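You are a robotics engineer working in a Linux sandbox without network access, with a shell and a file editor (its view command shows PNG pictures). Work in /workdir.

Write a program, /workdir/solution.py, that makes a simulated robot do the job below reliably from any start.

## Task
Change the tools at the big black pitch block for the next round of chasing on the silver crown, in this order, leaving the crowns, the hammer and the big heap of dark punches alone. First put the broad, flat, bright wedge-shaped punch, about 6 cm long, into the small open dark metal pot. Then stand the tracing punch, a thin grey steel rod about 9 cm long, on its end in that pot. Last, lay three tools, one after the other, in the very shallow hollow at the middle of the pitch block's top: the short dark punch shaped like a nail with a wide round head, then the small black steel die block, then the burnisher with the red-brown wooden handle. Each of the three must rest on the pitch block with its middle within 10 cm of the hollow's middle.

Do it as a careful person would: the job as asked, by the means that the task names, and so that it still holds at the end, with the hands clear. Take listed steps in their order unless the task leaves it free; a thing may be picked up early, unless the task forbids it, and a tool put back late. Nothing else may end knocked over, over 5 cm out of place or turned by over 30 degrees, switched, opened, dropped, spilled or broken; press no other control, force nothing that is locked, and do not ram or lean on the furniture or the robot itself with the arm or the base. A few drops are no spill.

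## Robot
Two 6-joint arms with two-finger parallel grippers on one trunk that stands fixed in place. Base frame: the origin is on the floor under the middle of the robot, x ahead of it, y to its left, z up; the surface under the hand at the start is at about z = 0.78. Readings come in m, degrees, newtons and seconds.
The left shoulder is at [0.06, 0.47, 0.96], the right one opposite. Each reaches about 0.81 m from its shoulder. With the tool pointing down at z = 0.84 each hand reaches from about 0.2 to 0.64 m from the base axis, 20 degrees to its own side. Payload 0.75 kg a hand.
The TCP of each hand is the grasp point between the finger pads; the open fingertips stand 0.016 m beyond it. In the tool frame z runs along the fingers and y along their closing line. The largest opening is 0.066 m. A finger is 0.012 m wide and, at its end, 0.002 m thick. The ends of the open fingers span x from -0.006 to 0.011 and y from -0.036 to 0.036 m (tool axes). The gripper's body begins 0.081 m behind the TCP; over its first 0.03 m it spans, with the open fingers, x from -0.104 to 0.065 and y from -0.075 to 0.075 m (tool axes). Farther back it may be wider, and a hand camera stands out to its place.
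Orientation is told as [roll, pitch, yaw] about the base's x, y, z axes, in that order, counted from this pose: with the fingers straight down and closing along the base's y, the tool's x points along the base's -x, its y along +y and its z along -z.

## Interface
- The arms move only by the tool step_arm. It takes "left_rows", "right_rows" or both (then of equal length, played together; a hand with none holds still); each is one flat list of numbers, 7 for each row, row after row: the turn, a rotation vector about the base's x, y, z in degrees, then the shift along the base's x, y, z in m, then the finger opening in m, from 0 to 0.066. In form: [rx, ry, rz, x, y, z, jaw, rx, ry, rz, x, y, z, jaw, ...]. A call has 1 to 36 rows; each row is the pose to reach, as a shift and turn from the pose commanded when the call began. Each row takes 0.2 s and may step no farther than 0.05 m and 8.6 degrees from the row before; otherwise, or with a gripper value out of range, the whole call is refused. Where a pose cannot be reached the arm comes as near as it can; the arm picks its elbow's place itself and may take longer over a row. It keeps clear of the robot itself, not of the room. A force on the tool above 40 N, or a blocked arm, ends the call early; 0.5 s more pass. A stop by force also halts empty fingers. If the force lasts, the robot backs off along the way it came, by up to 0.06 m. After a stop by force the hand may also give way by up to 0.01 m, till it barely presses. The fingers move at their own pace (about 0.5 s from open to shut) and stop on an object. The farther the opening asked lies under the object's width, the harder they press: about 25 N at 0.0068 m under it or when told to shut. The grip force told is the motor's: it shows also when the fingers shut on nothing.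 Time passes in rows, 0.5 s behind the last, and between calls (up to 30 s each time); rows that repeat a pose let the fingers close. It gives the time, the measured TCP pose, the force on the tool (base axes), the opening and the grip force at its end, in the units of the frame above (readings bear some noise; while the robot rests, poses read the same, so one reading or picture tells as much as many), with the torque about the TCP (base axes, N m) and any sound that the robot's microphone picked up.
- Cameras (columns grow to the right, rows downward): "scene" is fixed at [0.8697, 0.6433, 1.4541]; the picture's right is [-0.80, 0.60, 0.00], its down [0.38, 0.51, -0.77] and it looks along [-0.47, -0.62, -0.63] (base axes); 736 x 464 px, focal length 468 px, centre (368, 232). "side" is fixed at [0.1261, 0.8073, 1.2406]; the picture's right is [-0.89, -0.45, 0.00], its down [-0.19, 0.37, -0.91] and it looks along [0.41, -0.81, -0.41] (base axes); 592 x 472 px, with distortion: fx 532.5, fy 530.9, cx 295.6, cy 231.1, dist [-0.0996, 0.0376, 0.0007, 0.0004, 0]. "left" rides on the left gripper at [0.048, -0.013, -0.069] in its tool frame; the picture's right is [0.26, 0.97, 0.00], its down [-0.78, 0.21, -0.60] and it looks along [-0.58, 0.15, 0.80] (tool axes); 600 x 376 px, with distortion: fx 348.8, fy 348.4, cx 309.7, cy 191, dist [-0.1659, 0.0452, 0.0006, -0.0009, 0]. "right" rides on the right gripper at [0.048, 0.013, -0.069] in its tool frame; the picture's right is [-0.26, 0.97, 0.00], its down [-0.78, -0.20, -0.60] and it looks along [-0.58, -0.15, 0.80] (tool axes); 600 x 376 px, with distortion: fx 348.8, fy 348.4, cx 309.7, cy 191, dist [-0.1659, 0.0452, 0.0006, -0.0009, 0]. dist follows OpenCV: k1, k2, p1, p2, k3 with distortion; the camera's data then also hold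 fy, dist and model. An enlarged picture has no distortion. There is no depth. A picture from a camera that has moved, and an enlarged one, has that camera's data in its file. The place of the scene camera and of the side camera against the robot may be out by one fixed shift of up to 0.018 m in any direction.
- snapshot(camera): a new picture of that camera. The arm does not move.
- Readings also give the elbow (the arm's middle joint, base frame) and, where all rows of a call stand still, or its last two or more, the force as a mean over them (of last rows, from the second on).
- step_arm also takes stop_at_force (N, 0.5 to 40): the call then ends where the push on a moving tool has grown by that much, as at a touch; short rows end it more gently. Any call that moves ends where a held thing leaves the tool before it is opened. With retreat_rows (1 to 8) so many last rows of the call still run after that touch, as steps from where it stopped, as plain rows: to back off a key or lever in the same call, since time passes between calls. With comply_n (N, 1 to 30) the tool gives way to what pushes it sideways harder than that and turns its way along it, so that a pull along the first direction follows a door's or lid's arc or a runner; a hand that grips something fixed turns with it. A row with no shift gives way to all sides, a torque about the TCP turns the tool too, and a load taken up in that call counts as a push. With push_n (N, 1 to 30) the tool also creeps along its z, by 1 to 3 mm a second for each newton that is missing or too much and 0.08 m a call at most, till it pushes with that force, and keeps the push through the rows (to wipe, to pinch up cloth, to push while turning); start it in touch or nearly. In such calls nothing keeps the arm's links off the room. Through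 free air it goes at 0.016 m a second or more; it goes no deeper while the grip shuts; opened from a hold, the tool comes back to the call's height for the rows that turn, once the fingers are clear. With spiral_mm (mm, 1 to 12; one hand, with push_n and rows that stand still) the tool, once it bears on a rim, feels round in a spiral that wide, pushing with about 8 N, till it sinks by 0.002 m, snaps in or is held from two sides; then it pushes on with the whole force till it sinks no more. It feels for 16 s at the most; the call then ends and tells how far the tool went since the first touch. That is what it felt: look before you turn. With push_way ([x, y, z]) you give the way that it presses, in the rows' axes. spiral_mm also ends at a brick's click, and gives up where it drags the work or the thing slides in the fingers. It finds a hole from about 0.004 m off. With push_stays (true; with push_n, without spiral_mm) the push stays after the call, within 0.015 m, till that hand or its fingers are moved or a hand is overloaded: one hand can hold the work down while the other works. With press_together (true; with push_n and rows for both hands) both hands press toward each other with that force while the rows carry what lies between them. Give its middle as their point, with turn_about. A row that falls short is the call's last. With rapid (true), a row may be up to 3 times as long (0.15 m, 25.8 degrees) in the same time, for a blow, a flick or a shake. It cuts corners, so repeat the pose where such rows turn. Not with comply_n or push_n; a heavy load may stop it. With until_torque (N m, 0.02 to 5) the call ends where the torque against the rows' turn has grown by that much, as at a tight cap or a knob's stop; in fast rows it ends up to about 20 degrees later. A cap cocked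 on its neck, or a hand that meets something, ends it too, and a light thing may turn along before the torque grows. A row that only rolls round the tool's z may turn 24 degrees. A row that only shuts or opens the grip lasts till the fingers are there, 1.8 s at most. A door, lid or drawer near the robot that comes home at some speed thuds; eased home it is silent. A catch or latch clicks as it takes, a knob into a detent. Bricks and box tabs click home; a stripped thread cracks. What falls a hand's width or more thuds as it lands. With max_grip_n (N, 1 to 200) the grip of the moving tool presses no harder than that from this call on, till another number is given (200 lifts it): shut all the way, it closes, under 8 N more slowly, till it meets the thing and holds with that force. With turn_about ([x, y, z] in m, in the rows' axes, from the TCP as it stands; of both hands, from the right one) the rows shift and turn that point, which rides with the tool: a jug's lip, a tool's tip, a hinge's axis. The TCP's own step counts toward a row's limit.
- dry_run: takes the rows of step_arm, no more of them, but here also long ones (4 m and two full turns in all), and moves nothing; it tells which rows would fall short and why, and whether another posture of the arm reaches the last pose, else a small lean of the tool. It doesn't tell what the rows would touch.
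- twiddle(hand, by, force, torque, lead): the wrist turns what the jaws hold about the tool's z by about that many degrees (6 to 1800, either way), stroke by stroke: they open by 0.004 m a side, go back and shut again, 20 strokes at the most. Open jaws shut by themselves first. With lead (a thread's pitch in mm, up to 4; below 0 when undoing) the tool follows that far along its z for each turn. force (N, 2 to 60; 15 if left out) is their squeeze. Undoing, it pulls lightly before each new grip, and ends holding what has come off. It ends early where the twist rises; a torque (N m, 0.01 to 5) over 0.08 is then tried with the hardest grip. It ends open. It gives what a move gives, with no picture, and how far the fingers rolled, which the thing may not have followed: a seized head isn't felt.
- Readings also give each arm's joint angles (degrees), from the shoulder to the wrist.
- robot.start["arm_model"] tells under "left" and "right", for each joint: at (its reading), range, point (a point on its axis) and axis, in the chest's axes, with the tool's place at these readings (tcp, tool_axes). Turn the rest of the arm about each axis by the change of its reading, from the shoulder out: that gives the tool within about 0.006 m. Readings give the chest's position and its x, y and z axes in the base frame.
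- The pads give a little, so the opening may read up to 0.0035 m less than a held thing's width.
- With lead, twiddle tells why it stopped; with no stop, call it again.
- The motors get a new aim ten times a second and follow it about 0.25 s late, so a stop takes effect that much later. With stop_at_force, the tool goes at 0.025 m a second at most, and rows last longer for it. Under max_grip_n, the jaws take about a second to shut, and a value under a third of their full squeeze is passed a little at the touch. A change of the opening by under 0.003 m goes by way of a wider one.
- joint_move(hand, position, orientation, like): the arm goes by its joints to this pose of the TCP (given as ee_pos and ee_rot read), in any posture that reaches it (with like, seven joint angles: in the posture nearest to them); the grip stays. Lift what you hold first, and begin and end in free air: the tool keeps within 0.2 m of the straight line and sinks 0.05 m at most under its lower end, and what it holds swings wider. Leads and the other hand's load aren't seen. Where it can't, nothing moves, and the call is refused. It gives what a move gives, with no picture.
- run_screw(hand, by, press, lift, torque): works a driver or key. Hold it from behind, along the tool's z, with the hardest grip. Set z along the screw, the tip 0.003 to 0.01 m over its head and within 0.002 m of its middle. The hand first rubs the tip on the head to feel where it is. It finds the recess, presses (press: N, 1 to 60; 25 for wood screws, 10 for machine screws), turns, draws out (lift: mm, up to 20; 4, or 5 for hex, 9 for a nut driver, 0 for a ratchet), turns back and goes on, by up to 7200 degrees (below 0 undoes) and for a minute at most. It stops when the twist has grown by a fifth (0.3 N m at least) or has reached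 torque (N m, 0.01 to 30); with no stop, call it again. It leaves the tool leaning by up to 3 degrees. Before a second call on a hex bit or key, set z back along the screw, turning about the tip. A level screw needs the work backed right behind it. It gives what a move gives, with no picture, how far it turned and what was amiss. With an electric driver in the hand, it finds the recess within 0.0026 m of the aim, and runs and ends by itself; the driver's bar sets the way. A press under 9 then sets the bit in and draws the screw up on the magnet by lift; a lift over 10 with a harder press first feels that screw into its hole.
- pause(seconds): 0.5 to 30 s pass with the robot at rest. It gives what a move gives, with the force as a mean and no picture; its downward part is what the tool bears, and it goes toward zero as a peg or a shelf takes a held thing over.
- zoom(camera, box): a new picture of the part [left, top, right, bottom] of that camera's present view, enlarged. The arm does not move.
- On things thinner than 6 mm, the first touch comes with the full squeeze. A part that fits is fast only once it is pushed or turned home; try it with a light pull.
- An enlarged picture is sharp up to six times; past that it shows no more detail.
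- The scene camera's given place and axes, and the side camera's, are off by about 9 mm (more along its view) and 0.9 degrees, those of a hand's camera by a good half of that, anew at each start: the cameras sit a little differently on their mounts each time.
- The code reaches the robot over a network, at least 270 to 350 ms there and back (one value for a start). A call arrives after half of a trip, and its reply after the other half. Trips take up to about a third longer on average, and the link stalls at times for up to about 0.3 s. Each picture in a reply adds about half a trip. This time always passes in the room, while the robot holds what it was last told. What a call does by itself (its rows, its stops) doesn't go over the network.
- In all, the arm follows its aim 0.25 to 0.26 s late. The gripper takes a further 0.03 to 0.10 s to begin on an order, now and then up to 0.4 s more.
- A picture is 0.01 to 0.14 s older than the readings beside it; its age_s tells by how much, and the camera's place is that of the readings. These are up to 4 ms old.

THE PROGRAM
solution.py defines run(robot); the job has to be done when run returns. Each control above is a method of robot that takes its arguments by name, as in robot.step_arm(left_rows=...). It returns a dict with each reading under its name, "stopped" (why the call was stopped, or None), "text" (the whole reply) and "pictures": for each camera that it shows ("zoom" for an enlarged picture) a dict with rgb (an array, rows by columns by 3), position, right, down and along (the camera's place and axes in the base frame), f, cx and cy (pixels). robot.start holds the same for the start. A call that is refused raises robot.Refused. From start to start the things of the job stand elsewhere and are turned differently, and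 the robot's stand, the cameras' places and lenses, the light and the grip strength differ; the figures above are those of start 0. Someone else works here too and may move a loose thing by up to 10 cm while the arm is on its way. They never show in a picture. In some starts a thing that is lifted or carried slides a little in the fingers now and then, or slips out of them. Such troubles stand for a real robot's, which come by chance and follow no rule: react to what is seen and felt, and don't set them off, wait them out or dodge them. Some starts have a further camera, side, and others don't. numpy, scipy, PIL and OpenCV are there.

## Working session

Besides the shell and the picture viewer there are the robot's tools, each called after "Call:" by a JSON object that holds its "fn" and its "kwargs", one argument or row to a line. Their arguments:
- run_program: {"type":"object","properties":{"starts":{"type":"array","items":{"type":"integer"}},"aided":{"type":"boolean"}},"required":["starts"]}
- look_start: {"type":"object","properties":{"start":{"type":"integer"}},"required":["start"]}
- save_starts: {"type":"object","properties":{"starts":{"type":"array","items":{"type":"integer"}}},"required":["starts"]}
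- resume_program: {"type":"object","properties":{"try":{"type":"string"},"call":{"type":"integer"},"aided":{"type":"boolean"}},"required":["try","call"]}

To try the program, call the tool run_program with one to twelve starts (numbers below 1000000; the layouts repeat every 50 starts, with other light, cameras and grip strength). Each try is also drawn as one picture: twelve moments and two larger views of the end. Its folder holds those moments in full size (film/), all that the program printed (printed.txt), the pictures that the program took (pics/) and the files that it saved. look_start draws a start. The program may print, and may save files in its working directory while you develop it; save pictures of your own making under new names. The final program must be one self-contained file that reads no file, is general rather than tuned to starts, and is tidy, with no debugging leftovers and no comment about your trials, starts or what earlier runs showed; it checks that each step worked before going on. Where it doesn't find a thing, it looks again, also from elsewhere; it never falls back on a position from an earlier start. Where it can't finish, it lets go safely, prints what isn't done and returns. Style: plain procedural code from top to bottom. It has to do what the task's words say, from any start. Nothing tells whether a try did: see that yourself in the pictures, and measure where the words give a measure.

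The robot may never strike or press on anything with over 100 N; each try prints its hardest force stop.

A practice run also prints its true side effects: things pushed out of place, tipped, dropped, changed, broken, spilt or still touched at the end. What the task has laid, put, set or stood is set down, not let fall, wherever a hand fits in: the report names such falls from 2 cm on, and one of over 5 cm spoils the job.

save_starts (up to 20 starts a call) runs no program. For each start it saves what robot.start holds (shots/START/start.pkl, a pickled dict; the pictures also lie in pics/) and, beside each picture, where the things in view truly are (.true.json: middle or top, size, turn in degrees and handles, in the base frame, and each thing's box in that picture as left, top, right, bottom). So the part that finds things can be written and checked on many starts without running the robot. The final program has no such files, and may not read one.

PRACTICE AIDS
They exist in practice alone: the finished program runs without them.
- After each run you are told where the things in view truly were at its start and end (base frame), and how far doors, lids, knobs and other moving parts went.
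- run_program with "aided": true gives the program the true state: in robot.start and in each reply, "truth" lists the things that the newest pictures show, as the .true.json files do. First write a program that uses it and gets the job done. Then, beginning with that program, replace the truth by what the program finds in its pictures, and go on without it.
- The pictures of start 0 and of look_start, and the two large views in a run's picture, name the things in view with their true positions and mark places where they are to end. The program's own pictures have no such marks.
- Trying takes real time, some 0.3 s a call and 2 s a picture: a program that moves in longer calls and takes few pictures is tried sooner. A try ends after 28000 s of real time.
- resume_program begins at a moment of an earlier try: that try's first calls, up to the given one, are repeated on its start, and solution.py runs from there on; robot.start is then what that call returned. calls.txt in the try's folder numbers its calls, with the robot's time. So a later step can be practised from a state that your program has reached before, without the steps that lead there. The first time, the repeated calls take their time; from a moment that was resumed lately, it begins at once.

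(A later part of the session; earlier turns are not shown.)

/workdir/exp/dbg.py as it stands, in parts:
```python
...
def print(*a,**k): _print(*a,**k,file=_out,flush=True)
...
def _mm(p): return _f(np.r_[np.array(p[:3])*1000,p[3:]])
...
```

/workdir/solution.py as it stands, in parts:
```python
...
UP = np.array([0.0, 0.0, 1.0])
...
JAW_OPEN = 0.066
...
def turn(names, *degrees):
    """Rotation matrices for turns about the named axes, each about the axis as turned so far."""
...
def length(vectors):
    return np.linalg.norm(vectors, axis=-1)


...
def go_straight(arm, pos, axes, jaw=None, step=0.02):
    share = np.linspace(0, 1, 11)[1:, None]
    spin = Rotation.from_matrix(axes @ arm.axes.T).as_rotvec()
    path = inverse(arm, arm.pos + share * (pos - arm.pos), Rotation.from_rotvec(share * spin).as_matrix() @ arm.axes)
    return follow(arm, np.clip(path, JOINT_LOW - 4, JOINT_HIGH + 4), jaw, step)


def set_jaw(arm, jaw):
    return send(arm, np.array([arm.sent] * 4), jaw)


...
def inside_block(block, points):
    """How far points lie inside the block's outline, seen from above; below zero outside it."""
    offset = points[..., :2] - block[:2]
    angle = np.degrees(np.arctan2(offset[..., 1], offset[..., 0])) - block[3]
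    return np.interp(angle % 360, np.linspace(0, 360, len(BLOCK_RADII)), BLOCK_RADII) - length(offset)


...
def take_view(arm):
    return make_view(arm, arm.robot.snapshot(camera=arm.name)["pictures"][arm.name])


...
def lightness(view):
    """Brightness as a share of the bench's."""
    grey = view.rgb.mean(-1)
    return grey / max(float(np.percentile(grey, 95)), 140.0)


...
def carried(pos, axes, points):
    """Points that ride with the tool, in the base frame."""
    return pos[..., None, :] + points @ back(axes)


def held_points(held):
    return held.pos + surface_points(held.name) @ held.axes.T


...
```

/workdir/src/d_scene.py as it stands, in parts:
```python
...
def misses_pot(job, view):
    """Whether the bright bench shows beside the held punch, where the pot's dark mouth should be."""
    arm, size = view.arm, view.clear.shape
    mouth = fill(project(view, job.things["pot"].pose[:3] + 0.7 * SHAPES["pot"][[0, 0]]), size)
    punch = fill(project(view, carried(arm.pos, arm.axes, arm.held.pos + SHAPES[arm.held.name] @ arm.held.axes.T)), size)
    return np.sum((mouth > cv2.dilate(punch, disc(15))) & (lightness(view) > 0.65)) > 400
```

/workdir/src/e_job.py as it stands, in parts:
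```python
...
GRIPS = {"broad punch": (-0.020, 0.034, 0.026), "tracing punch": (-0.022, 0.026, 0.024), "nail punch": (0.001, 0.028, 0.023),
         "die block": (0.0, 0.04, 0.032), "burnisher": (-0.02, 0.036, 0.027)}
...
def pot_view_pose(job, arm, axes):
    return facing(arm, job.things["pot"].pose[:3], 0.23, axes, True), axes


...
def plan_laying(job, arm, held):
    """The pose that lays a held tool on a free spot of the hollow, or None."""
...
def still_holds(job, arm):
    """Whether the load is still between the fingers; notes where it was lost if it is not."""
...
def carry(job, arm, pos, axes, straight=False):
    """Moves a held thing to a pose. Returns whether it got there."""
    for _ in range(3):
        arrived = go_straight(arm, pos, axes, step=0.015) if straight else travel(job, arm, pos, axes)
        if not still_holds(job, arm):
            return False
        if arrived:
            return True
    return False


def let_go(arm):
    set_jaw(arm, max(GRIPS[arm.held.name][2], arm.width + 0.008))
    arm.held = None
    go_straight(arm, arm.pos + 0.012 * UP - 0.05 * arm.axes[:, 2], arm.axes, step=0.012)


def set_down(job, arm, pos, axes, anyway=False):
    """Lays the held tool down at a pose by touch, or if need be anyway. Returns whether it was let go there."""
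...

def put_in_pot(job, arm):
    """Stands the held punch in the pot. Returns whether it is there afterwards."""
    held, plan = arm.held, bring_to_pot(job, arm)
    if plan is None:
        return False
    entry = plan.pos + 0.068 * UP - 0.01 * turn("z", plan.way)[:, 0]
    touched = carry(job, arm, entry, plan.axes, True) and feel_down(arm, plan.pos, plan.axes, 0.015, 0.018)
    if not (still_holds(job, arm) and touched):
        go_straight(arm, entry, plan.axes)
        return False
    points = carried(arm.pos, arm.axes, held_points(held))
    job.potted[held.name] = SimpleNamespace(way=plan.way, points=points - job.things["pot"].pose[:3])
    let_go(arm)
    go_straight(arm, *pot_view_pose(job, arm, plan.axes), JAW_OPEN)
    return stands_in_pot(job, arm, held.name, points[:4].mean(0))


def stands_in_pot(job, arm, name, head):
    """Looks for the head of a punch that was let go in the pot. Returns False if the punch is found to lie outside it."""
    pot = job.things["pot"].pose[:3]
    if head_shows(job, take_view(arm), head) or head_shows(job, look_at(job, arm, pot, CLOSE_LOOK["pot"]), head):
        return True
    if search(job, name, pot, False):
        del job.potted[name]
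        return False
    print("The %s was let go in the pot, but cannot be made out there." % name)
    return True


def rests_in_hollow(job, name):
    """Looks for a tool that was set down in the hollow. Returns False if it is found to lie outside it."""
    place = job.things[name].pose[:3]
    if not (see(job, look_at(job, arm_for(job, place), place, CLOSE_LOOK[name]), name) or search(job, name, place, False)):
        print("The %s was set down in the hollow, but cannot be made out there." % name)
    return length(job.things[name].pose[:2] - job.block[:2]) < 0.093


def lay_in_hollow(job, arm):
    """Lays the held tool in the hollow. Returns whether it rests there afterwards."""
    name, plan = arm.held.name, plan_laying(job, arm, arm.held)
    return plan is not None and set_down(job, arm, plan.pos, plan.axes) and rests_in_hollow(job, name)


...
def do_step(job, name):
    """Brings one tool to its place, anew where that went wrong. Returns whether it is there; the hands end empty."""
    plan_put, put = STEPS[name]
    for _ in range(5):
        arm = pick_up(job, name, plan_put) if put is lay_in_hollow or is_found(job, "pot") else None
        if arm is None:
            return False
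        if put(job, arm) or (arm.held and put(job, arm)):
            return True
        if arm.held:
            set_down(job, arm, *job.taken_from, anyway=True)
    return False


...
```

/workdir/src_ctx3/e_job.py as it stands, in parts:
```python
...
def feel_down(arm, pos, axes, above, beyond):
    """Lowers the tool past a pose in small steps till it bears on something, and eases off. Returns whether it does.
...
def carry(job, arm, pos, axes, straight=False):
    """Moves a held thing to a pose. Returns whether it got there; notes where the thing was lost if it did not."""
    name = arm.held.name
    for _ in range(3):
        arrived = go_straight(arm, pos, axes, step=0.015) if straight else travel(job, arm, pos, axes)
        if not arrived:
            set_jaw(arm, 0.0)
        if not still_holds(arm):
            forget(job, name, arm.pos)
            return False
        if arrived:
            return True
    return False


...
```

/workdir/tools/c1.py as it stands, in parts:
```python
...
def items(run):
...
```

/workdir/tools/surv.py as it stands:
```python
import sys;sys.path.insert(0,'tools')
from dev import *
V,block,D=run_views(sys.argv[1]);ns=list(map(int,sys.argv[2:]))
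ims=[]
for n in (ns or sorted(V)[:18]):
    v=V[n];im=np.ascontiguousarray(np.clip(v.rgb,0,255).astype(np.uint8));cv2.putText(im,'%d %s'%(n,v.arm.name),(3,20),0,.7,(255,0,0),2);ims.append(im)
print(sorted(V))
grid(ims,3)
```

```bash
cd /workdir && python - <<'EOF'
p='src/d_scene.py';s=open(p).read()
s=s.replace("(lightness(view) > 0.65)) > 400","(lightness(view) > 0.68)) > 1800")
open(p,'w').write(s)
p='src/e_job.py';s=open(p).read()
old=s[s.index("def put_in_pot"):s.index("def stands_in_pot")]
new='''def put_in_pot(job, arm):
    """Stands the held punch in the pot. Returns whether it is there afterwards."""
    held = arm.held
    for wary in (True, False):
        plan = bring_to_pot(job, arm)
        if plan is None:
            return False
        entry = plan.pos + 0.068 * UP - 0.01 * turn("z", plan.way)[:, 0]
        touched = carry(job, arm, entry, plan.axes, True) and feel_down(arm, plan.pos, plan.axes, 0.015, 0.018)
        if not still_holds(job, arm) or (touched and not (wary and misses_pot(job, take_view(arm)))):
            points = carried(arm.pos, arm.axes, held_points(held))
            job.potted[held.name] = SimpleNamespace(way=plan.way, points=points - job.things["pot"].pose[:3])
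            let_go(arm, held.name)
            go_straight(arm, *pot_view_pose(job, arm, plan.axes), JAW_OPEN)
            return stands_in_pot(job, arm, held.name, points[:4].mean(0))
        go_straight(arm, plan.pos + 0.068 * UP, plan.axes)
    return False


'''
s=s.replace(old,new)
s=s.replace('''def let_go(arm):
    set_jaw(arm, max(GRIPS[arm.held.name][2], arm.width + 0.008))''','''def let_go(arm, name):
    set_jaw(arm, max(GRIPS[name][2], arm.width + 0.008))''')
s=s.replace("    let_go(arm)\n","    let_go(arm, held.name)\n")
s=s.replace('''        if not still_holds(job, arm):
            return False
        if arrived:
            return True
    return False
''','''        if not arrived:
            set_jaw(arm, 0.0)
        if not still_holds(job, arm) or arrived:
            return arm.held is not None
    return False
''')
s=s.replace('''        if put(job, arm) or (arm.held and put(job, arm)):''','''        if put(job, arm):''')
s=s.replace('''    name, plan = arm.held.name, plan_laying(job, arm, arm.held)
    return plan is not None and set_down(job, arm, plan.pos, plan.axes) and rests_in_hollow(job, name)
''','''    name = arm.held.name
    for _ in range(2):
        plan = arm.held and plan_laying(job, arm, arm.held)
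        if plan and set_down(job, arm, plan.pos, plan.axes):
            return rests_in_hollow(job, name)
    return False
''')
open(p,'w').write(s)
EOF
cat exp/dbg.py > exp/trouble.py; cat >> exp/trouble.py <<'EOF'
# ======== simulated troubles: MODE is chosen by the caller of build
MODES=dict(move=None,drop=None)
_rng=np.random.default_rng();_done=set()
def _once(*k):
    if k in _done: return False
    _done.add(k);return True
def _shift(job,name,far=(.03,.1)):
    th=job.things[name]
    for _ in range(200):
        d=_rng.uniform(*far)*turn('z',_rng.uniform(0,360))[:,0];p=th.pose[:3]+d
        ins,was=inside_block(job.block,p),inside_block(job.block,th.pose[:3])
        if (ins>.07 if was>0 else ins<-.06) and p[0]>job.block[0]-.24 and p[1]<job.block[1]+.43 and p[0]<job.block[0]+.22 and all(length(p[:2]-t.pose[:2])>.06 for n,t in job.things.items() if n!=name): break
    job.things[name]=SimpleNamespace(name=name,sightings=[],pose=np.r_[p,th.pose[3]+_rng.uniform(-25,25)]);print('   SIM moved',name,_mm(d));return d
_pu,_gr,_ls,_bp,_fo,_ca=pick_up,grasp,lies_still,bring_to_pot,follow,carry
def pick_up(job,name,pp):
    if MODES['move']==0 and _once('m',name) and name in job.things: _shift(job,name)
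    return _pu(job,name,pp)
def grasp(job,arm,name,*a):
    if MODES['move']==1 and _once('m',name): _shift(job,name)
    return _gr(job,arm,name,*a)
def lies_still(job,view,name):
    r=_ls(job,view,name)
    if MODES['move']==2 and _once('m',name): _shift(job,name);return True
    return r
def bring_to_pot(job,arm):
    if MODES['move'] in(0,1) and _once('pot',arm.held.name): _shift(job,'pot')
    p=_bp(job,arm)
    if p and MODES['move']==2 and _once('pot',arm.held.name): p.pos=p.pos+_shift(job,'pot',(.06,.1))
    return p
def follow(arm,path,jaw=None,step=0.035):
    if arm.held and MODES['drop'] is not None and len(path)>30 and _once('d',arm.held.name):
        k=max(int(len(path)*_rng.uniform(*MODES['drop'])),1);_fo(arm,path[:k],jaw,step);print('   SIM drop',arm.held.name,_mm(arm.pos));set_jaw(arm,.05);set_jaw(arm,0.);return False
    return _fo(arm,path,jaw,step)
EOF
cat > tools/trouble.sh <<'EOF'
#!/bin/bash
cd /workdir; tools/build.sh trouble; echo "MODES=dict(move=$1,drop=$2)" >> solution.py
EOF
chmod +x tools/trouble.sh; tools/trouble.sh 0 None
```

```text
1281 solution.py
```

Call:
{"fn": "run_program", "kwargs": {
  "starts": [211],
  "aided": true
}}

```text
start 211: the program ran to its end; ended at 242 s after 81 calls; force stops 0; side effects: none; picture: runs/028_start211/film.png
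truly, at the start (base frame, m): broad punch middle [0.48, 0.08, 0.854], turned -90.0 degrees; punch pot middle [0.75, 0.406, 0.807], turned 85.0 degrees; tracing punch middle [0.44, -0.04, 0.854], turned -90.0 degrees; punch pot top [0.75, 0.406, 0.784], turned 85.0 degrees; doming punch middle [0.519, 0.316, 0.785], turned 68.0 degrees; pitch block hollow top [0.555, 0.022, 0.842], turned 90.0 degrees; steel die block middle [0.416, 0.325, 0.788], turned -87.0 degrees; burnisher middle [0.495, -0.398, 0.788], turned 177.0 degrees; pitch block middle [0.518, 0.023, 0.819], turned 90.0 degrees; silver offcut middle [0.544, 0.055, 0.843], turned 90.0 degrees
truly, at the end (base frame, m): broad punch middle [0.48, 0.08, 0.854], turned -90.0 degrees; punch pot middle [0.75, 0.406, 0.807], turned 85.0 degrees; tracing punch middle [0.44, -0.04, 0.854], turned -90.0 degrees; punch pot top [0.75, 0.406, 0.784], turned 85.0 degrees; doming punch middle [0.519, 0.316, 0.785], turned 68.0 degrees; pitch block hollow top [0.555, 0.022, 0.842], turned 90.0 degrees; steel die block middle [0.416, 0.325, 0.788], turned -87.0 degrees; burnisher middle [0.495, -0.398, 0.788], turned 177.0 degrees; scale tare button middle [0.594, 0.535, 0.799], slid to -0.0 (shut 0.0, open 0.002)
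truly, parts that move: scale tare button slides from 0 (shut) to 2 (open) mm: -0 at the start, -0 to -0 on the way, -0 at the end; far left upper drawer slides from 0 (shut) to 340 (open) mm: 0 at the start, 0 to 0 on the way, 0 at the end; middle left upper drawer slides from 0 (shut) to 340 (open) mm: 0 at the start, 0 to 0 on the way, 0 at the end
```

```bash
cd /workdir && tail -n +9 runs/028_start211/trace.txt | cut -c1-200; python tools/surv.py 028_start211 44 46 48 50 52 54
```

```text
   SIM moved broad punch [ 17.9 -61.3   0. ]
# 42 t   87 plan_pick -> obj broad punch left cost 1.3 tilt 30 head -100 y.z 0.00 x.z -0.50 (cpu 0.1)
# 44 t  121 see -> False broad punch [ 496.8   18.5  853.  -100. ] sc  | true [480.  80. 854.] y-90 t2 #44 (cpu 0.4)
# 80 t  238 search -> False broad punch unknown (cpu 18.7)
Not done: broad punch, tracing punch, nail punch, die block, burnisher
FINAL pot | true [750. 406. 807.] y85 t0 #81 ; broad | true [480.  80. 854.] y-90 t2 #81 ; traci | true [440. -40. 854.] y-90 t2 #81 ; nail  | true [519. 316. 785.] y68 t12 #81 ; die b | true [416. 32
END clock 241.9 calls 81 cpu 72Traceback (most recent call last):
  File "/workdir/tools/surv.py", line 6, in <module>
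    v=V[n];im=np.ascontiguousarray(np.clip(v.rgb,0,255).astype(np.uint8));cv2.putText(im,'%d %s'%(n,v.arm.name),(3,20),0,.7,(255,0,0),2);ims.append(im)
      ~^^^
KeyError: 46
```

```bash
cd /workdir && ls && wc -l src/*.py && cat src/d_scene.py
```

```text
R.pkl
exp
obs.pkl
pics
runs
shots
solution.py
src
src_ctx2
src_ctx3
src_ctx4
start0
tools
view
  202 src/a_motion.py
  318 src/b_vision.py
  144 src/c_plan.py
  196 src/d_scene.py
  299 src/e_job.py
 1159 total


# ---------------------------------------------------------------- where things are

ERROR_SPREAD = np.array([1.2, 0.8, 0.9, 2.5, 1.6, 2.2, 0.5, 0.5, 0.5, 1.0, 0.7, 1.5])
CLOSE_LOOK = {"pot": 0.2, "broad punch": 0.19, "tracing punch": 0.19, "nail punch": 0.19, "die block": 0.19, "burnisher": 0.25}


def rest_height(job, name, point):
    return float(ground(job.block, point)) - SHAPES[name][..., 2].min()


def off_sight(view, seen, point):
    """How far a point lies from the line of sight through a seen one."""
    return length(np.cross(point[:3] - view.pos, seen[:3] - view.pos)) / length(seen[:3] - view.pos)


def note(job, name, match, gate):
    """Adds a sighting to a thing's record; a thing that is not where it was gets a new record."""
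    thing, view, pose = job.things.get(name), match.view, match.pose
    if thing is None or not thing.sightings or off_sight(view, pose, thing.pose) > gate:
        z = rest_height(job, name, pose[:3])
        thing = job.things[name] = SimpleNamespace(name=name, pose=np.r_[onto(view, pose[:3], z), z, pose[3]], sightings=[])
        job.records.append(thing)
    thing.sightings.append(SimpleNamespace(view=view, score=match.score, place=(pose[:3] - view.pos) @ view.axes,
                                           way=turn("z", pose[3])[:, 0] @ view.axes))


def calibrate(job):
    """Finds the errors of the arms, and the places of the things, with which all lines of sight meet."""
    seen = [[(i, s) for i, thing in enumerate(job.records) for s in thing.sightings if s.view.arm is arm] for arm in job.arms]
    seen = [(np.array([i for i, _ in pairs], int), np.reshape([s.view.told for _, s in pairs], (-1, 6)),
             np.reshape([s.place for _, s in pairs], (-1, 3))) for pairs in seen]
    heights = np.array([rest_height(job, thing.name, thing.pose[:3]) for thing in job.records])
    height_doubts = np.array([0.0008 if ground(job.block, thing.pose[:3]) == BENCH else 0.005 for thing in job.records])
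    range_doubts = np.array([0.012 if thing.name == "pot" else 0.07 for thing in job.records])
    usual = np.array([[-20, 70, 95, 0, 65, 0], [0, 50, 70, 0, 45, 0], [20, 70, 95, 0, 65, 0]])

    def misfit(values):
        places = values[24:].reshape(-1, 3) / 1000
        terms = [(places[:, 2] - heights) / height_doubts]
        for arm, errors, (index, told, local) in zip(job.arms, values[:24].reshape(2, 12), seen):
            pos, axes = camera_pose(arm, told, errors)
            expected, distance = turned(back(axes), places[index] - pos), length(local)[:, None]
            terms += [(expected[:, :2] * local[:, 2:] / expected[:, 2:] - local[:, :2]) / (0.0005 + 0.003 * distance),
                      (length(expected) / distance[:, 0] - 1) / range_doubts[index], errors / ERROR_SPREAD,
                      (forward(arm, usual + errors[:6])[0] - forward(arm, usual)[0]) / 0.007]
        return np.concatenate([term.ravel() for term in terms])

    values = np.concatenate([arm.errors for arm in job.arms] + [thing.pose[:3] * 1000 for thing in job.records])
    for loss in ("soft_l1", "cauchy"):
        values = least_squares(misfit, values, loss=loss, f_scale=2.0, ftol=1e-3, max_nfev=20).x
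    for arm, errors in zip(job.arms, values[:24].reshape(2, 12)):
        arm.errors = errors
        correct_arm(arm)
    for thing, place in zip(job.records, values[24:].reshape(-1, 3) / 1000):
        settle_pose(thing, place)


def settle_pose(thing, place):
    """Sets a thing on its newest line of sight, with its tip the way that most sightings say."""
    ways = []
    for sighting in thing.sightings:
        pos, axes = camera_pose(sighting.view.arm, sighting.view.told, sighting.view.arm.errors)
        ways.append(axes @ sighting.way * sighting.score ** 4 / length(sighting.place))
    sight = axes @ sighting.place / length(sighting.place)
    way = ways[-1] * np.sign(np.sum(ways, 0) @ ways[-1])
    thing.pose = np.r_[pos + sight * (sight @ (place - pos)), np.degrees(np.arctan2(way[1], way[0]))]


def spot_of(job, name, match):
    return onto(match.view, match.pose[:3], rest_height(job, name, match.pose[:3]))


def seek(job, view, name, centre, half):
    """The fair matches of a thing in a view around a place, on the bench or on the block, the best first."""
    if view is None:
        return []
    inside = -np.inf if job.block is None or name == "pot" else inside_block(job.block, np.asarray(centre))
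    grounds = [on_block for on_block in (False, True) if (inside if on_block else -inside) > -half]
    matches = [match for on_block in grounds for match in detect(job.block, view, name, on_block, centre, half)]
    return sorted((match for match in matches if is_fair(name, match, half > 0.08)), key=lambda match: -match.score)


def is_fair(name, match, wide):
    if name == "pot":
        return match.score > 0.5 and match.alone > (0.5 if wide else 0.35)
    return match.score > 0.62 and match.seen > (0.85 if wide else 0.7) and (match.alone > 0.6 or not wide)


def is_another(job, name, match):
    """Whether a match lies on another thing, or another of the steel tools fits it better."""
    if name in ("pot", "burnisher"):
        return False
    middle = match.pose[:3]
    for other, thing in job.things.items():
        if other in ("pot", "burnisher") and min(off_sight(match.view, middle, p) for p in placed(surface_points(other), thing.pose)) < 0.008:
            return True
    rivals = [rival for other in SHAPES if other not in (name, "pot", "burnisher", *job.potted)
              for rival in seek(job, match.view, other, spot_of(job, name, match), 0.015)]
    return any(rival.score > match.score and off_sight(match.view, middle, rival.pose) < 0.025 for rival in rivals)


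def survey(job):
    """Looks over the bench with both hands, calibrates them on what they see, and finds the block and the tools."""
    over_bench, over_block = [], []
    for arm in job.arms[::-1]:
        spots = [(0.44, 0.1, 0), (0.64, 0.1, 0), (0.55, 0.08, 80), (0.48, 0.1, 150), (0.64, 0.1, -80), (0.5, 0.08, -150)]
        views = [look_at(job, arm, (x, arm.shoulder[1] - y * arm.side, BENCH), 0.34, roll * arm.side) for x, y, roll in spots]
        views = [view for view in views if view]
        find_fingertips(arm, views)
        over_bench += views
        spots = [(0.5, 0.04, 0.42, -150), (0.48, 0.05, 0.3, -60), (0.5, 0.0, 0.36, 20)]
        over_block += filter(None, [look_at(job, arm, (x, y * arm.side, BLOCK_TOP), far, roll * arm.side) for x, y, far, roll in spots])
    for names, on_block, views in ((("burnisher", "pot"), False, over_bench), (("nail punch", "die block"), False, over_bench),
                                   (("broad punch", "tracing punch"), True, over_block)):
        for name in names:
            first_sightings(job, name, on_block, views)
        if job.records:
            calibrate(job)
        for view in over_bench + over_block:
            correct_view(view)
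        job.block = find_block(over_bench + over_block, job.block)
    job.specks = find_specks(job.block, over_block)


def first_sightings(job, name, on_block, views):
    """Takes the place at which the most views agree on a thing."""
    matches = [match for view in views for match in
               detect(job.block, view, name, on_block, (0.55, 0 if on_block else view.arm.shoulder[1] * 0.85), 0.27) if is_fair(name, match, True)]
    matches.sort(key=lambda match: -match.score)
    spots = [spot_of(job, name, match) for match in matches]
    groups = [{id(match.view): match for match, at in zip(matches[::-1], spots[::-1]) if length(at - spot) < 0.045} for spot in spots]
    groups = [sorted(group.values(), key=lambda match: -match.score) for group in groups]
    for group in sorted(groups, key=lambda group: -sum((match.score * match.alone) ** 4 for match in group)):
        if not is_another(job, name, group[0]):
            for match in group:
                note(job, name, match, np.inf)
            return


def see(job, view, name):
    """Finds a thing in a view close to its last place and brings its pose up to date. Returns whether it was there."""
    place = job.things[name].pose
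    for match in sorted(seek(job, view, name, place, 0.025), key=lambda match: off_sight(view, match.pose, place) > 0.008):
        if off_sight(view, match.pose, place) < 0.008 or not is_another(job, name, match):
            note(job, name, match, 0.01)
            calibrate(job)
            return True
    return False


def arm_for(job, place):
    return min(job.arms, key=lambda arm: length(arm.shoulder[:2] - place[:2]))


def search(job, name, last_place, all_over):
    """Looks for a thing around its last place and then, if asked, all over. Returns whether a close look confirmed it."""
    spots = np.transpose(combinations([0.4, 0.62], [-0.55, -0.35, -0.12, 0.12, 0.35, 0.52]))
    spots = spots[np.argsort(length(spots - last_place[:2]))] if all_over else []
    dismissed = np.zeros((0, 2))
    for count, spot in enumerate([last_place[:2], last_place[:2], *spots]):
        arm = arm_for(job, spot)
        view = look_at(job, arm, np.r_[spot, ground(job.block, spot)], 0.3, (-120, 0)[count % 2] * arm.side)
        for match in seek(job, view, name, spot, 0.2)[:3]:
            place = spot_of(job, name, match)
            if length(dismissed - place).min(initial=1) < 0.015 or is_another(job, name, match):
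                continue
            close = look_at(job, arm_for(job, place), np.r_[place, match.pose[2]], CLOSE_LOOK[name])
            for second in seek(job, close, name, place, 0.025)[:1]:
                if (second.alone > 0.6 if name == "pot" else second.score > 0.7) and not is_another(job, name, second):
                    note(job, name, second, 0)
                    calibrate(job)
                    return True
            dismissed = np.r_[dismissed, [place]]
    return False


def head_shows(job, view, head):
    """Whether the bright head of a punch shows against the pot's dark inside, close to a point."""
    if not see(job, view, "pot"):
        return False
    pot = job.things["pot"].pose[:3]
    grid = level_grid(pot, POT_RADIUS, pot[2], 0.001)
    mouth = length(grid - pot) < POT_RADIUS - 0.0015
    light = sample(view, np.log(view.rgb.mean(-1) + 10), grid)
    shine = light - cv2.morphologyEx(np.where(mouth, light, light[mouth].min()), cv2.MORPH_OPEN, disc(7))
    return np.sum(shine[mouth & (length(grid[..., :2] - onto(view, head, pot[2])) < 0.012)] > 0.3) > 15


def misses_pot(job, view):
    """Whether the bright bench shows beside the held punch, where the pot's dark mouth should be."""
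    arm, size = view.arm, view.clear.shape
    mouth = fill(project(view, job.things["pot"].pose[:3] + 0.7 * SHAPES["pot"][[0, 0]]), size)
    punch = fill(project(view, carried(arm.pos, arm.axes, arm.held.pos + SHAPES[arm.held.name] @ arm.held.axes.T)), size)
    return np.sum((mouth > cv2.dilate(punch, disc(15))) & (lightness(view) > 0.68)) > 1800
```

```bash
cd /workdir && cat src/e_job.py
```

```text
# ---------------------------------------------------------------- choosing grips and places

# Where along a tool it is gripped, how wide the jaws come for it, and how wide they part to let it go.
GRIPS = {"broad punch": (-0.020, 0.034, 0.026), "tracing punch": (-0.022, 0.026, 0.024), "nail punch": (0.001, 0.028, 0.023),
         "die block": (0.0, 0.04, 0.032), "burnisher": (-0.02, 0.036, 0.027)}
# How far from the pot's middle a punch's foot is set, and by how many degrees it then leans toward the wall.
STANCES = {"broad punch": (0.008, 10), "tracing punch": (0.0202, 8)}
# How far from the hollow's middle, toward the arm that brings it, a tool is best laid; the one that rolls gets the middle.
BERTHS = {"nail punch": 0.0, "die block": 0.05, "burnisher": 0.04}


def grip_pose(thing, axes, jaw):
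    """The TCP that has the fingertips on the ground on both sides of a lying thing's grip."""
    grip = placed(np.array([GRIPS[thing.name][0], 0, 0]), thing.pose)
    tip_z = thing.pose[2] + SHAPES[thing.name][..., 2].min() - carried(np.zeros(3), axes, fingertip_corners(jaw) - FINGERTIP)[..., 2].min(-1)
    depth = ((tip_z - grip[2]) / axes[..., 2, 2])[..., None]
    return grip + axes[..., 2] * depth - axes @ FINGERTIP


def hover_pose(pos, axes):
    return pos + 0.016 * UP - 0.075 * axes[..., 2] + 0.02 * axes[..., 0], axes


def hold_of(thing, pos, axes):
    """A thing's pose in the tool frame, once the closing fingers have centred and squared it."""
    lying = axes.T @ turn("z", thing.pose[3])
    side = np.abs(lying[1, :2]).argmax()
    squared = Rotation.align_vectors([[0, np.sign(lying[1, side]), 0]], [lying[:, side]])[0].as_matrix() @ lying
    grip = np.array([GRIPS[thing.name][0], 0, 0])
    return SimpleNamespace(name=thing.name, axes=squared, pos=(placed(grip, thing.pose) - pos) @ axes * (1, 0, 1) - squared @ grip)


def plan_pick(job, name, plan_put):
    """The arm and the tool axes for picking a thing up so that it can be put down well, or None."""
    thing, jaw = job.things[name], GRIPS[name][1]
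    quarter, skew, side, tilt, roll = combinations(range(0, 360, 90 if name == "die block" else 180), [-20, 0, 20] if name == "nail punch" else [0],
                                                   [-20, -10, 0, 10, 20], range(0, 52, 6), [0, 180])
    axes = turn("zxyz", thing.pose[3] + quarter + skew, side, -tilt, roll) @ TOOL_DOWN
    pos = grip_pose(thing, axes, jaw)
    points = obstacles(job, thing.pose[:3], name)
    plans = []
    for arm in job.arms:
        costs = (skew / 15) ** 2 + (side / 8) ** 2 + (tilt / 60) ** 2 + 0.2 * (quarter % 180 > 0) + reach_cost(arm, (pos, axes), hover_pose(pos, axes))
        some = cheapest(costs, 250)
        costs = costs[some] + hand_cost(job, pos[some], axes[some], jaw, points)
        for i in cheapest(costs, 60):
            if plans and costs[i] > min(plan.cost for plan in plans):
                break
            put = plan_put(job, arm, hold_of(thing, pos[some[i]], axes[some[i]]))
            if put:
                plans.append(SimpleNamespace(cost=costs[i] + put.cost, arm=arm, axes=axes[some[i]]))
    return min(plans, key=lambda plan: plan.cost, default=None)


def pot_view_pose(job, arm, axes):
    return facing(arm, job.things["pot"].pose[:3], 0.23, axes, True), axes


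def plan_standing(job, arm, held):
    """The pose that stands a held punch on its tip in the pot, leaning toward a free part of the wall, or None."""
    pot, (foot, lean) = job.things["pot"].pose[:3], STANCES[held.name]
    way, spin = combinations(range(0, 360, 10), [-20, 0, 20, 160, 180, 200])
    standing = turn("zyx", way, 90 + lean, spin)
    tip = SHAPES[held.name][-1].mean(0)
    axes = standing @ (held.axes @ turn("y", np.degrees(np.arctan2(-tip[2], tip[0])))).T
    feet = pot - POT_DEPTH * UP + foot * turn("z", way)[:, :, 0]
    pos = feet - axes @ (held.pos + held.axes @ tip)
    costs = (reach_cost(arm, (pos, axes), (pos + 0.065 * UP, axes), pot_view_pose(job, arm, axes))
             + 2 * np.sin(np.radians(spin)) ** 2 + np.where((axes[:, 2, 0] > 0) & (axes[:, 2, 2] < -0.4), 0, 3))
    for other in job.potted.values():
        costs += 8 * shortfall(np.abs((way - other.way + 180) % 360 - 180), 180, 80)
    some = cheapest(costs, 60)
    costs = costs[some] + hand_cost(job, pos[some], axes[some], GRIPS[held.name][2], obstacles(job, pot, held.name))
    return next((SimpleNamespace(cost=costs[i], pos=pos[some[i]], axes=axes[some[i]], way=way[some[i]]) for i in cheapest(costs, 1)), None)


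def plan_laying(job, arm, held):
    """The pose that lays a held tool on a free spot of the hollow, or None."""
    across, along, yaw, pitch = combinations(np.arange(-0.03, 0.031, 0.01), np.arange(-0.06, 0.071, 0.01), range(0, 360, 15),
                                             [0] if held.name == "burnisher" else [-14, 0, 14])
    axes = turn("z", yaw) @ held.axes.T @ turn("y", pitch)
    spots = placed(np.c_[across, along, np.full(len(yaw), HOLLOW)], job.block)
    own, jaw = held_points(held), GRIPS[held.name][2]
    pos = spots - axes @ held.pos
    pos[:, 2] = HOLLOW - (axes[:, 2] @ np.r_[own, fingertip_corners(0.015)].T).min(1)
    wanted = job.block[:2] + (0, arm.side * BERTHS[held.name])
    costs = (length(spots[:, :2] - wanted) / 0.05) ** 2 + (across / 0.05) ** 2 + (pitch / 16) ** 2 + reach_cost(arm, (pos, axes), (pos + 0.04 * UP, axes))
    points = obstacles(job, spots[0], held.name)
    points = points[inside_block(job.block, points) > 0.03]
    some = cheapest(costs, 500)
    gaps = cKDTree(np.r_[points[:, :2], [[9, 9]]]).query(carried(pos[some], axes[some], own[::3])[..., :2])[0].min(1)
    costs = costs[some] + 4 * shortfall(gaps, 0.028, 0.005)
    some, costs = some[cheapest(costs, 60)], costs[cheapest(costs, 60)]
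    costs = costs + hand_cost(job, pos[some], axes[some], jaw, points)
    return next((SimpleNamespace(cost=costs[i], pos=pos[some[i]], axes=axes[some[i]]) for i in cheapest(costs, 1)), None)


# ---------------------------------------------------------------- picking up and putting down

def forget(job, name, place):
    job.things.pop(name, None)
    job.lost_at[name] = np.array(place)


def still_holds(job, arm):
    """Whether the load is still between the fingers; notes where it was lost if it is not."""
    if arm.held and arm.width < 0.0015:
        print("The %s slipped out of the fingers." % arm.held.name)
        forget(job, arm.held.name, arm.pos + arm.axes @ arm.held.pos)
        arm.held = None
    return arm.held is not None


def is_found(job, name):
    return name in job.things or search(job, name, job.lost_at.get(name, job.block), True)


def pick_up(job, name, plan_put):
    """Finds a tool and lifts it. Returns the arm that holds it, or None."""
    for attempt in range(8):
        if not is_found(job, name):
            return None
        plan, place = plan_pick(job, name, plan_put), job.things[name].pose[:3]
        arm = plan.arm if plan else arm_for(job, place)
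        if not see(job, look_at(job, arm, place, CLOSE_LOOK[name]), name):
            forget(job, name, place)
            continue
        plan = plan_pick(job, name, plan_put)
        if plan is None:
            return None
        if plan.arm is arm and grasp(job, arm, name, plan.axes, attempt % 2 == 0):
            return arm
    return None


def lies_still(job, view, name):
    """Whether a thing shows where it was; only a steep view is fit to refine its pose."""
    place = job.things[name].pose[:3]
    for match in seek(job, view, name, place, 0.025):
        steep = view.pos[2] - place[2] > 0.7 * length(view.pos - place)
        if off_sight(view, match.pose, place) < (0.007 if steep else 0.012):
            if steep:
                note(job, name, match, np.inf)
                calibrate(job)
            return True
    return False


def grasp(job, arm, name, axes, wary):
    """Hovers, makes sure if wary that the thing still lies there, and grips it with the fingertips on the ground."""
    jaw = GRIPS[name][1]
    if not travel(job, arm, *hover_pose(grip_pose(job.things[name], axes, jaw), axes), JAW_OPEN):
        return False
    if not lies_still(job, take_view(arm), name) and wary:
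        return False
    thing = job.things[name]
    pos = grip_pose(thing, axes, jaw)
    if go_straight(arm, pos + 0.032 * UP, axes, jaw) and feel_down(arm, pos, axes, 0.012, 0.018):
        held = hold_of(thing, arm.pos, arm.axes)
        set_jaw(arm, 0.0)
        if arm.width > 0.0025:
            arm.held, job.taken_from = held, (pos, axes)
            forget(job, name, thing.pose)
            go_straight(arm, arm.pos + 0.04 * UP, axes, step=0.012)
            if still_holds(job, arm):
                return True
    set_jaw(arm, jaw)
    go_straight(arm, *hover_pose(pos, axes))
    return False


def carry(job, arm, pos, axes, straight=False):
    """Moves a held thing to a pose. Returns whether it got there."""
    for _ in range(3):
        arrived = go_straight(arm, pos, axes, step=0.015) if straight else travel(job, arm, pos, axes)
        if not arrived:
            set_jaw(arm, 0.0)
        if not still_holds(job, arm) or arrived:
            return arm.held is not None
    return False


def let_go(arm, name):
    set_jaw(arm, max(GRIPS[name][2], arm.width + 0.008))
    arm.held = None
    go_straight(arm, arm.pos + 0.012 * UP - 0.05 * arm.axes[:, 2], arm.axes, step=0.012)


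def set_down(job, arm, pos, axes, anyway=False):
    """Lays the held tool down at a pose by touch, or if need be anyway. Returns whether it was let go there."""
    held = arm.held
    touched = carry(job, arm, pos + 0.05 * UP, axes) and feel_down(arm, pos, axes, 0.024, 0.02)
    if not (still_holds(job, arm) and (touched or anyway)):
        return False
    way = arm.axes @ held.axes[:, 0]
    job.things[held.name] = SimpleNamespace(name=held.name, sightings=[],
                                            pose=np.r_[arm.pos + arm.axes @ held.pos, np.degrees(np.arctan2(way[1], way[0]))])
    let_go(arm, held.name)
    return True


# ---------------------------------------------------------------- the job

def bring_to_pot(job, arm):
    """Carries the held punch near the pot and sights the pot from there. Returns the plan for standing it, or None."""
    for _ in range(5):
        planned, plan = job.things["pot"].pose[:3], plan_standing(job, arm, arm.held)
        if plan is None or not carry(job, arm, *pot_view_pose(job, arm, plan.axes)):
            return None
        if see(job, take_view(arm), "pot"):
            shift = job.things["pot"].pose[:3] - planned
            if length(shift) < 0.012:
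                plan.pos = plan.pos + shift
                return plan
        elif not (search(job, "pot", planned, True) and still_holds(job, arm)):
            return None
    return None


def put_in_pot(job, arm):
    """Stands the held punch in the pot. Returns whether it is there afterwards."""
    held = arm.held
    for wary in (True, False):
        plan = bring_to_pot(job, arm)
        if plan is None:
            return False
        entry = plan.pos + 0.068 * UP - 0.01 * turn("z", plan.way)[:, 0]
        touched = carry(job, arm, entry, plan.axes, True) and feel_down(arm, plan.pos, plan.axes, 0.015, 0.018)
        if not still_holds(job, arm) or (touched and not (wary and misses_pot(job, take_view(arm)))):
            points = carried(arm.pos, arm.axes, held_points(held))
            job.potted[held.name] = SimpleNamespace(way=plan.way, points=points - job.things["pot"].pose[:3])
            let_go(arm, held.name)
            go_straight(arm, *pot_view_pose(job, arm, plan.axes), JAW_OPEN)
            return stands_in_pot(job, arm, held.name, points[:4].mean(0))
        go_straight(arm, plan.pos + 0.068 * UP, plan.axes)
    return False


def stands_in_pot(job, arm, name, head):
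    """Looks for the head of a punch that was let go in the pot. Returns False if the punch is found to lie outside it."""
    pot = job.things["pot"].pose[:3]
    if head_shows(job, take_view(arm), head) or head_shows(job, look_at(job, arm, pot, CLOSE_LOOK["pot"]), head):
        return True
    if search(job, name, pot, False):
        del job.potted[name]
        return False
    print("The %s was let go in the pot, but cannot be made out there." % name)
    return True


def rests_in_hollow(job, name):
    """Looks for a tool that was set down in the hollow. Returns False if it is found to lie outside it."""
    place = job.things[name].pose[:3]
    if not (see(job, look_at(job, arm_for(job, place), place, CLOSE_LOOK[name]), name) or search(job, name, place, False)):
        print("The %s was set down in the hollow, but cannot be made out there." % name)
    return length(job.things[name].pose[:2] - job.block[:2]) < 0.093


def lay_in_hollow(job, arm):
    """Lays the held tool in the hollow. Returns whether it rests there afterwards."""
    name = arm.held.name
    for _ in range(2):
        plan = arm.held and plan_laying(job, arm, arm.held)
        if plan and set_down(job, arm, plan.pos, plan.axes):
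            return rests_in_hollow(job, name)
    return False


STEPS = {"broad punch": (plan_standing, put_in_pot), "tracing punch": (plan_standing, put_in_pot),
         "nail punch": (plan_laying, lay_in_hollow), "die block": (plan_laying, lay_in_hollow), "burnisher": (plan_laying, lay_in_hollow)}


def do_step(job, name):
    """Brings one tool to its place, anew where that went wrong. Returns whether it is there; the hands end empty."""
    plan_put, put = STEPS[name]
    for _ in range(5):
        arm = pick_up(job, name, plan_put) if put is lay_in_hollow or is_found(job, "pot") else None
        if arm is None:
            return False
        if put(job, arm):
            return True
        if arm.held:
            set_down(job, arm, *job.taken_from, anyway=True)
    return False


def run(robot):
    job = SimpleNamespace(arms=[make_arm(robot, "left"), make_arm(robot, "right")], block=None, things={}, records=[], potted={},
                          lost_at={}, taken_from=None, specks=np.zeros((0, 3)))
    survey(job)
    to_do = list(STEPS)
    while to_do and do_step(job, to_do[0]):
        to_do.pop(0)
    to_do = to_do or [name for name in list(BERTHS)[:-1] if not (rests_in_hollow(job, name) or do_step(job, name))]
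    for arm in job.arms:
        park(job, arm)
    print("Not done: " + ", ".join(to_do) if to_do else "All tools are changed.")
```

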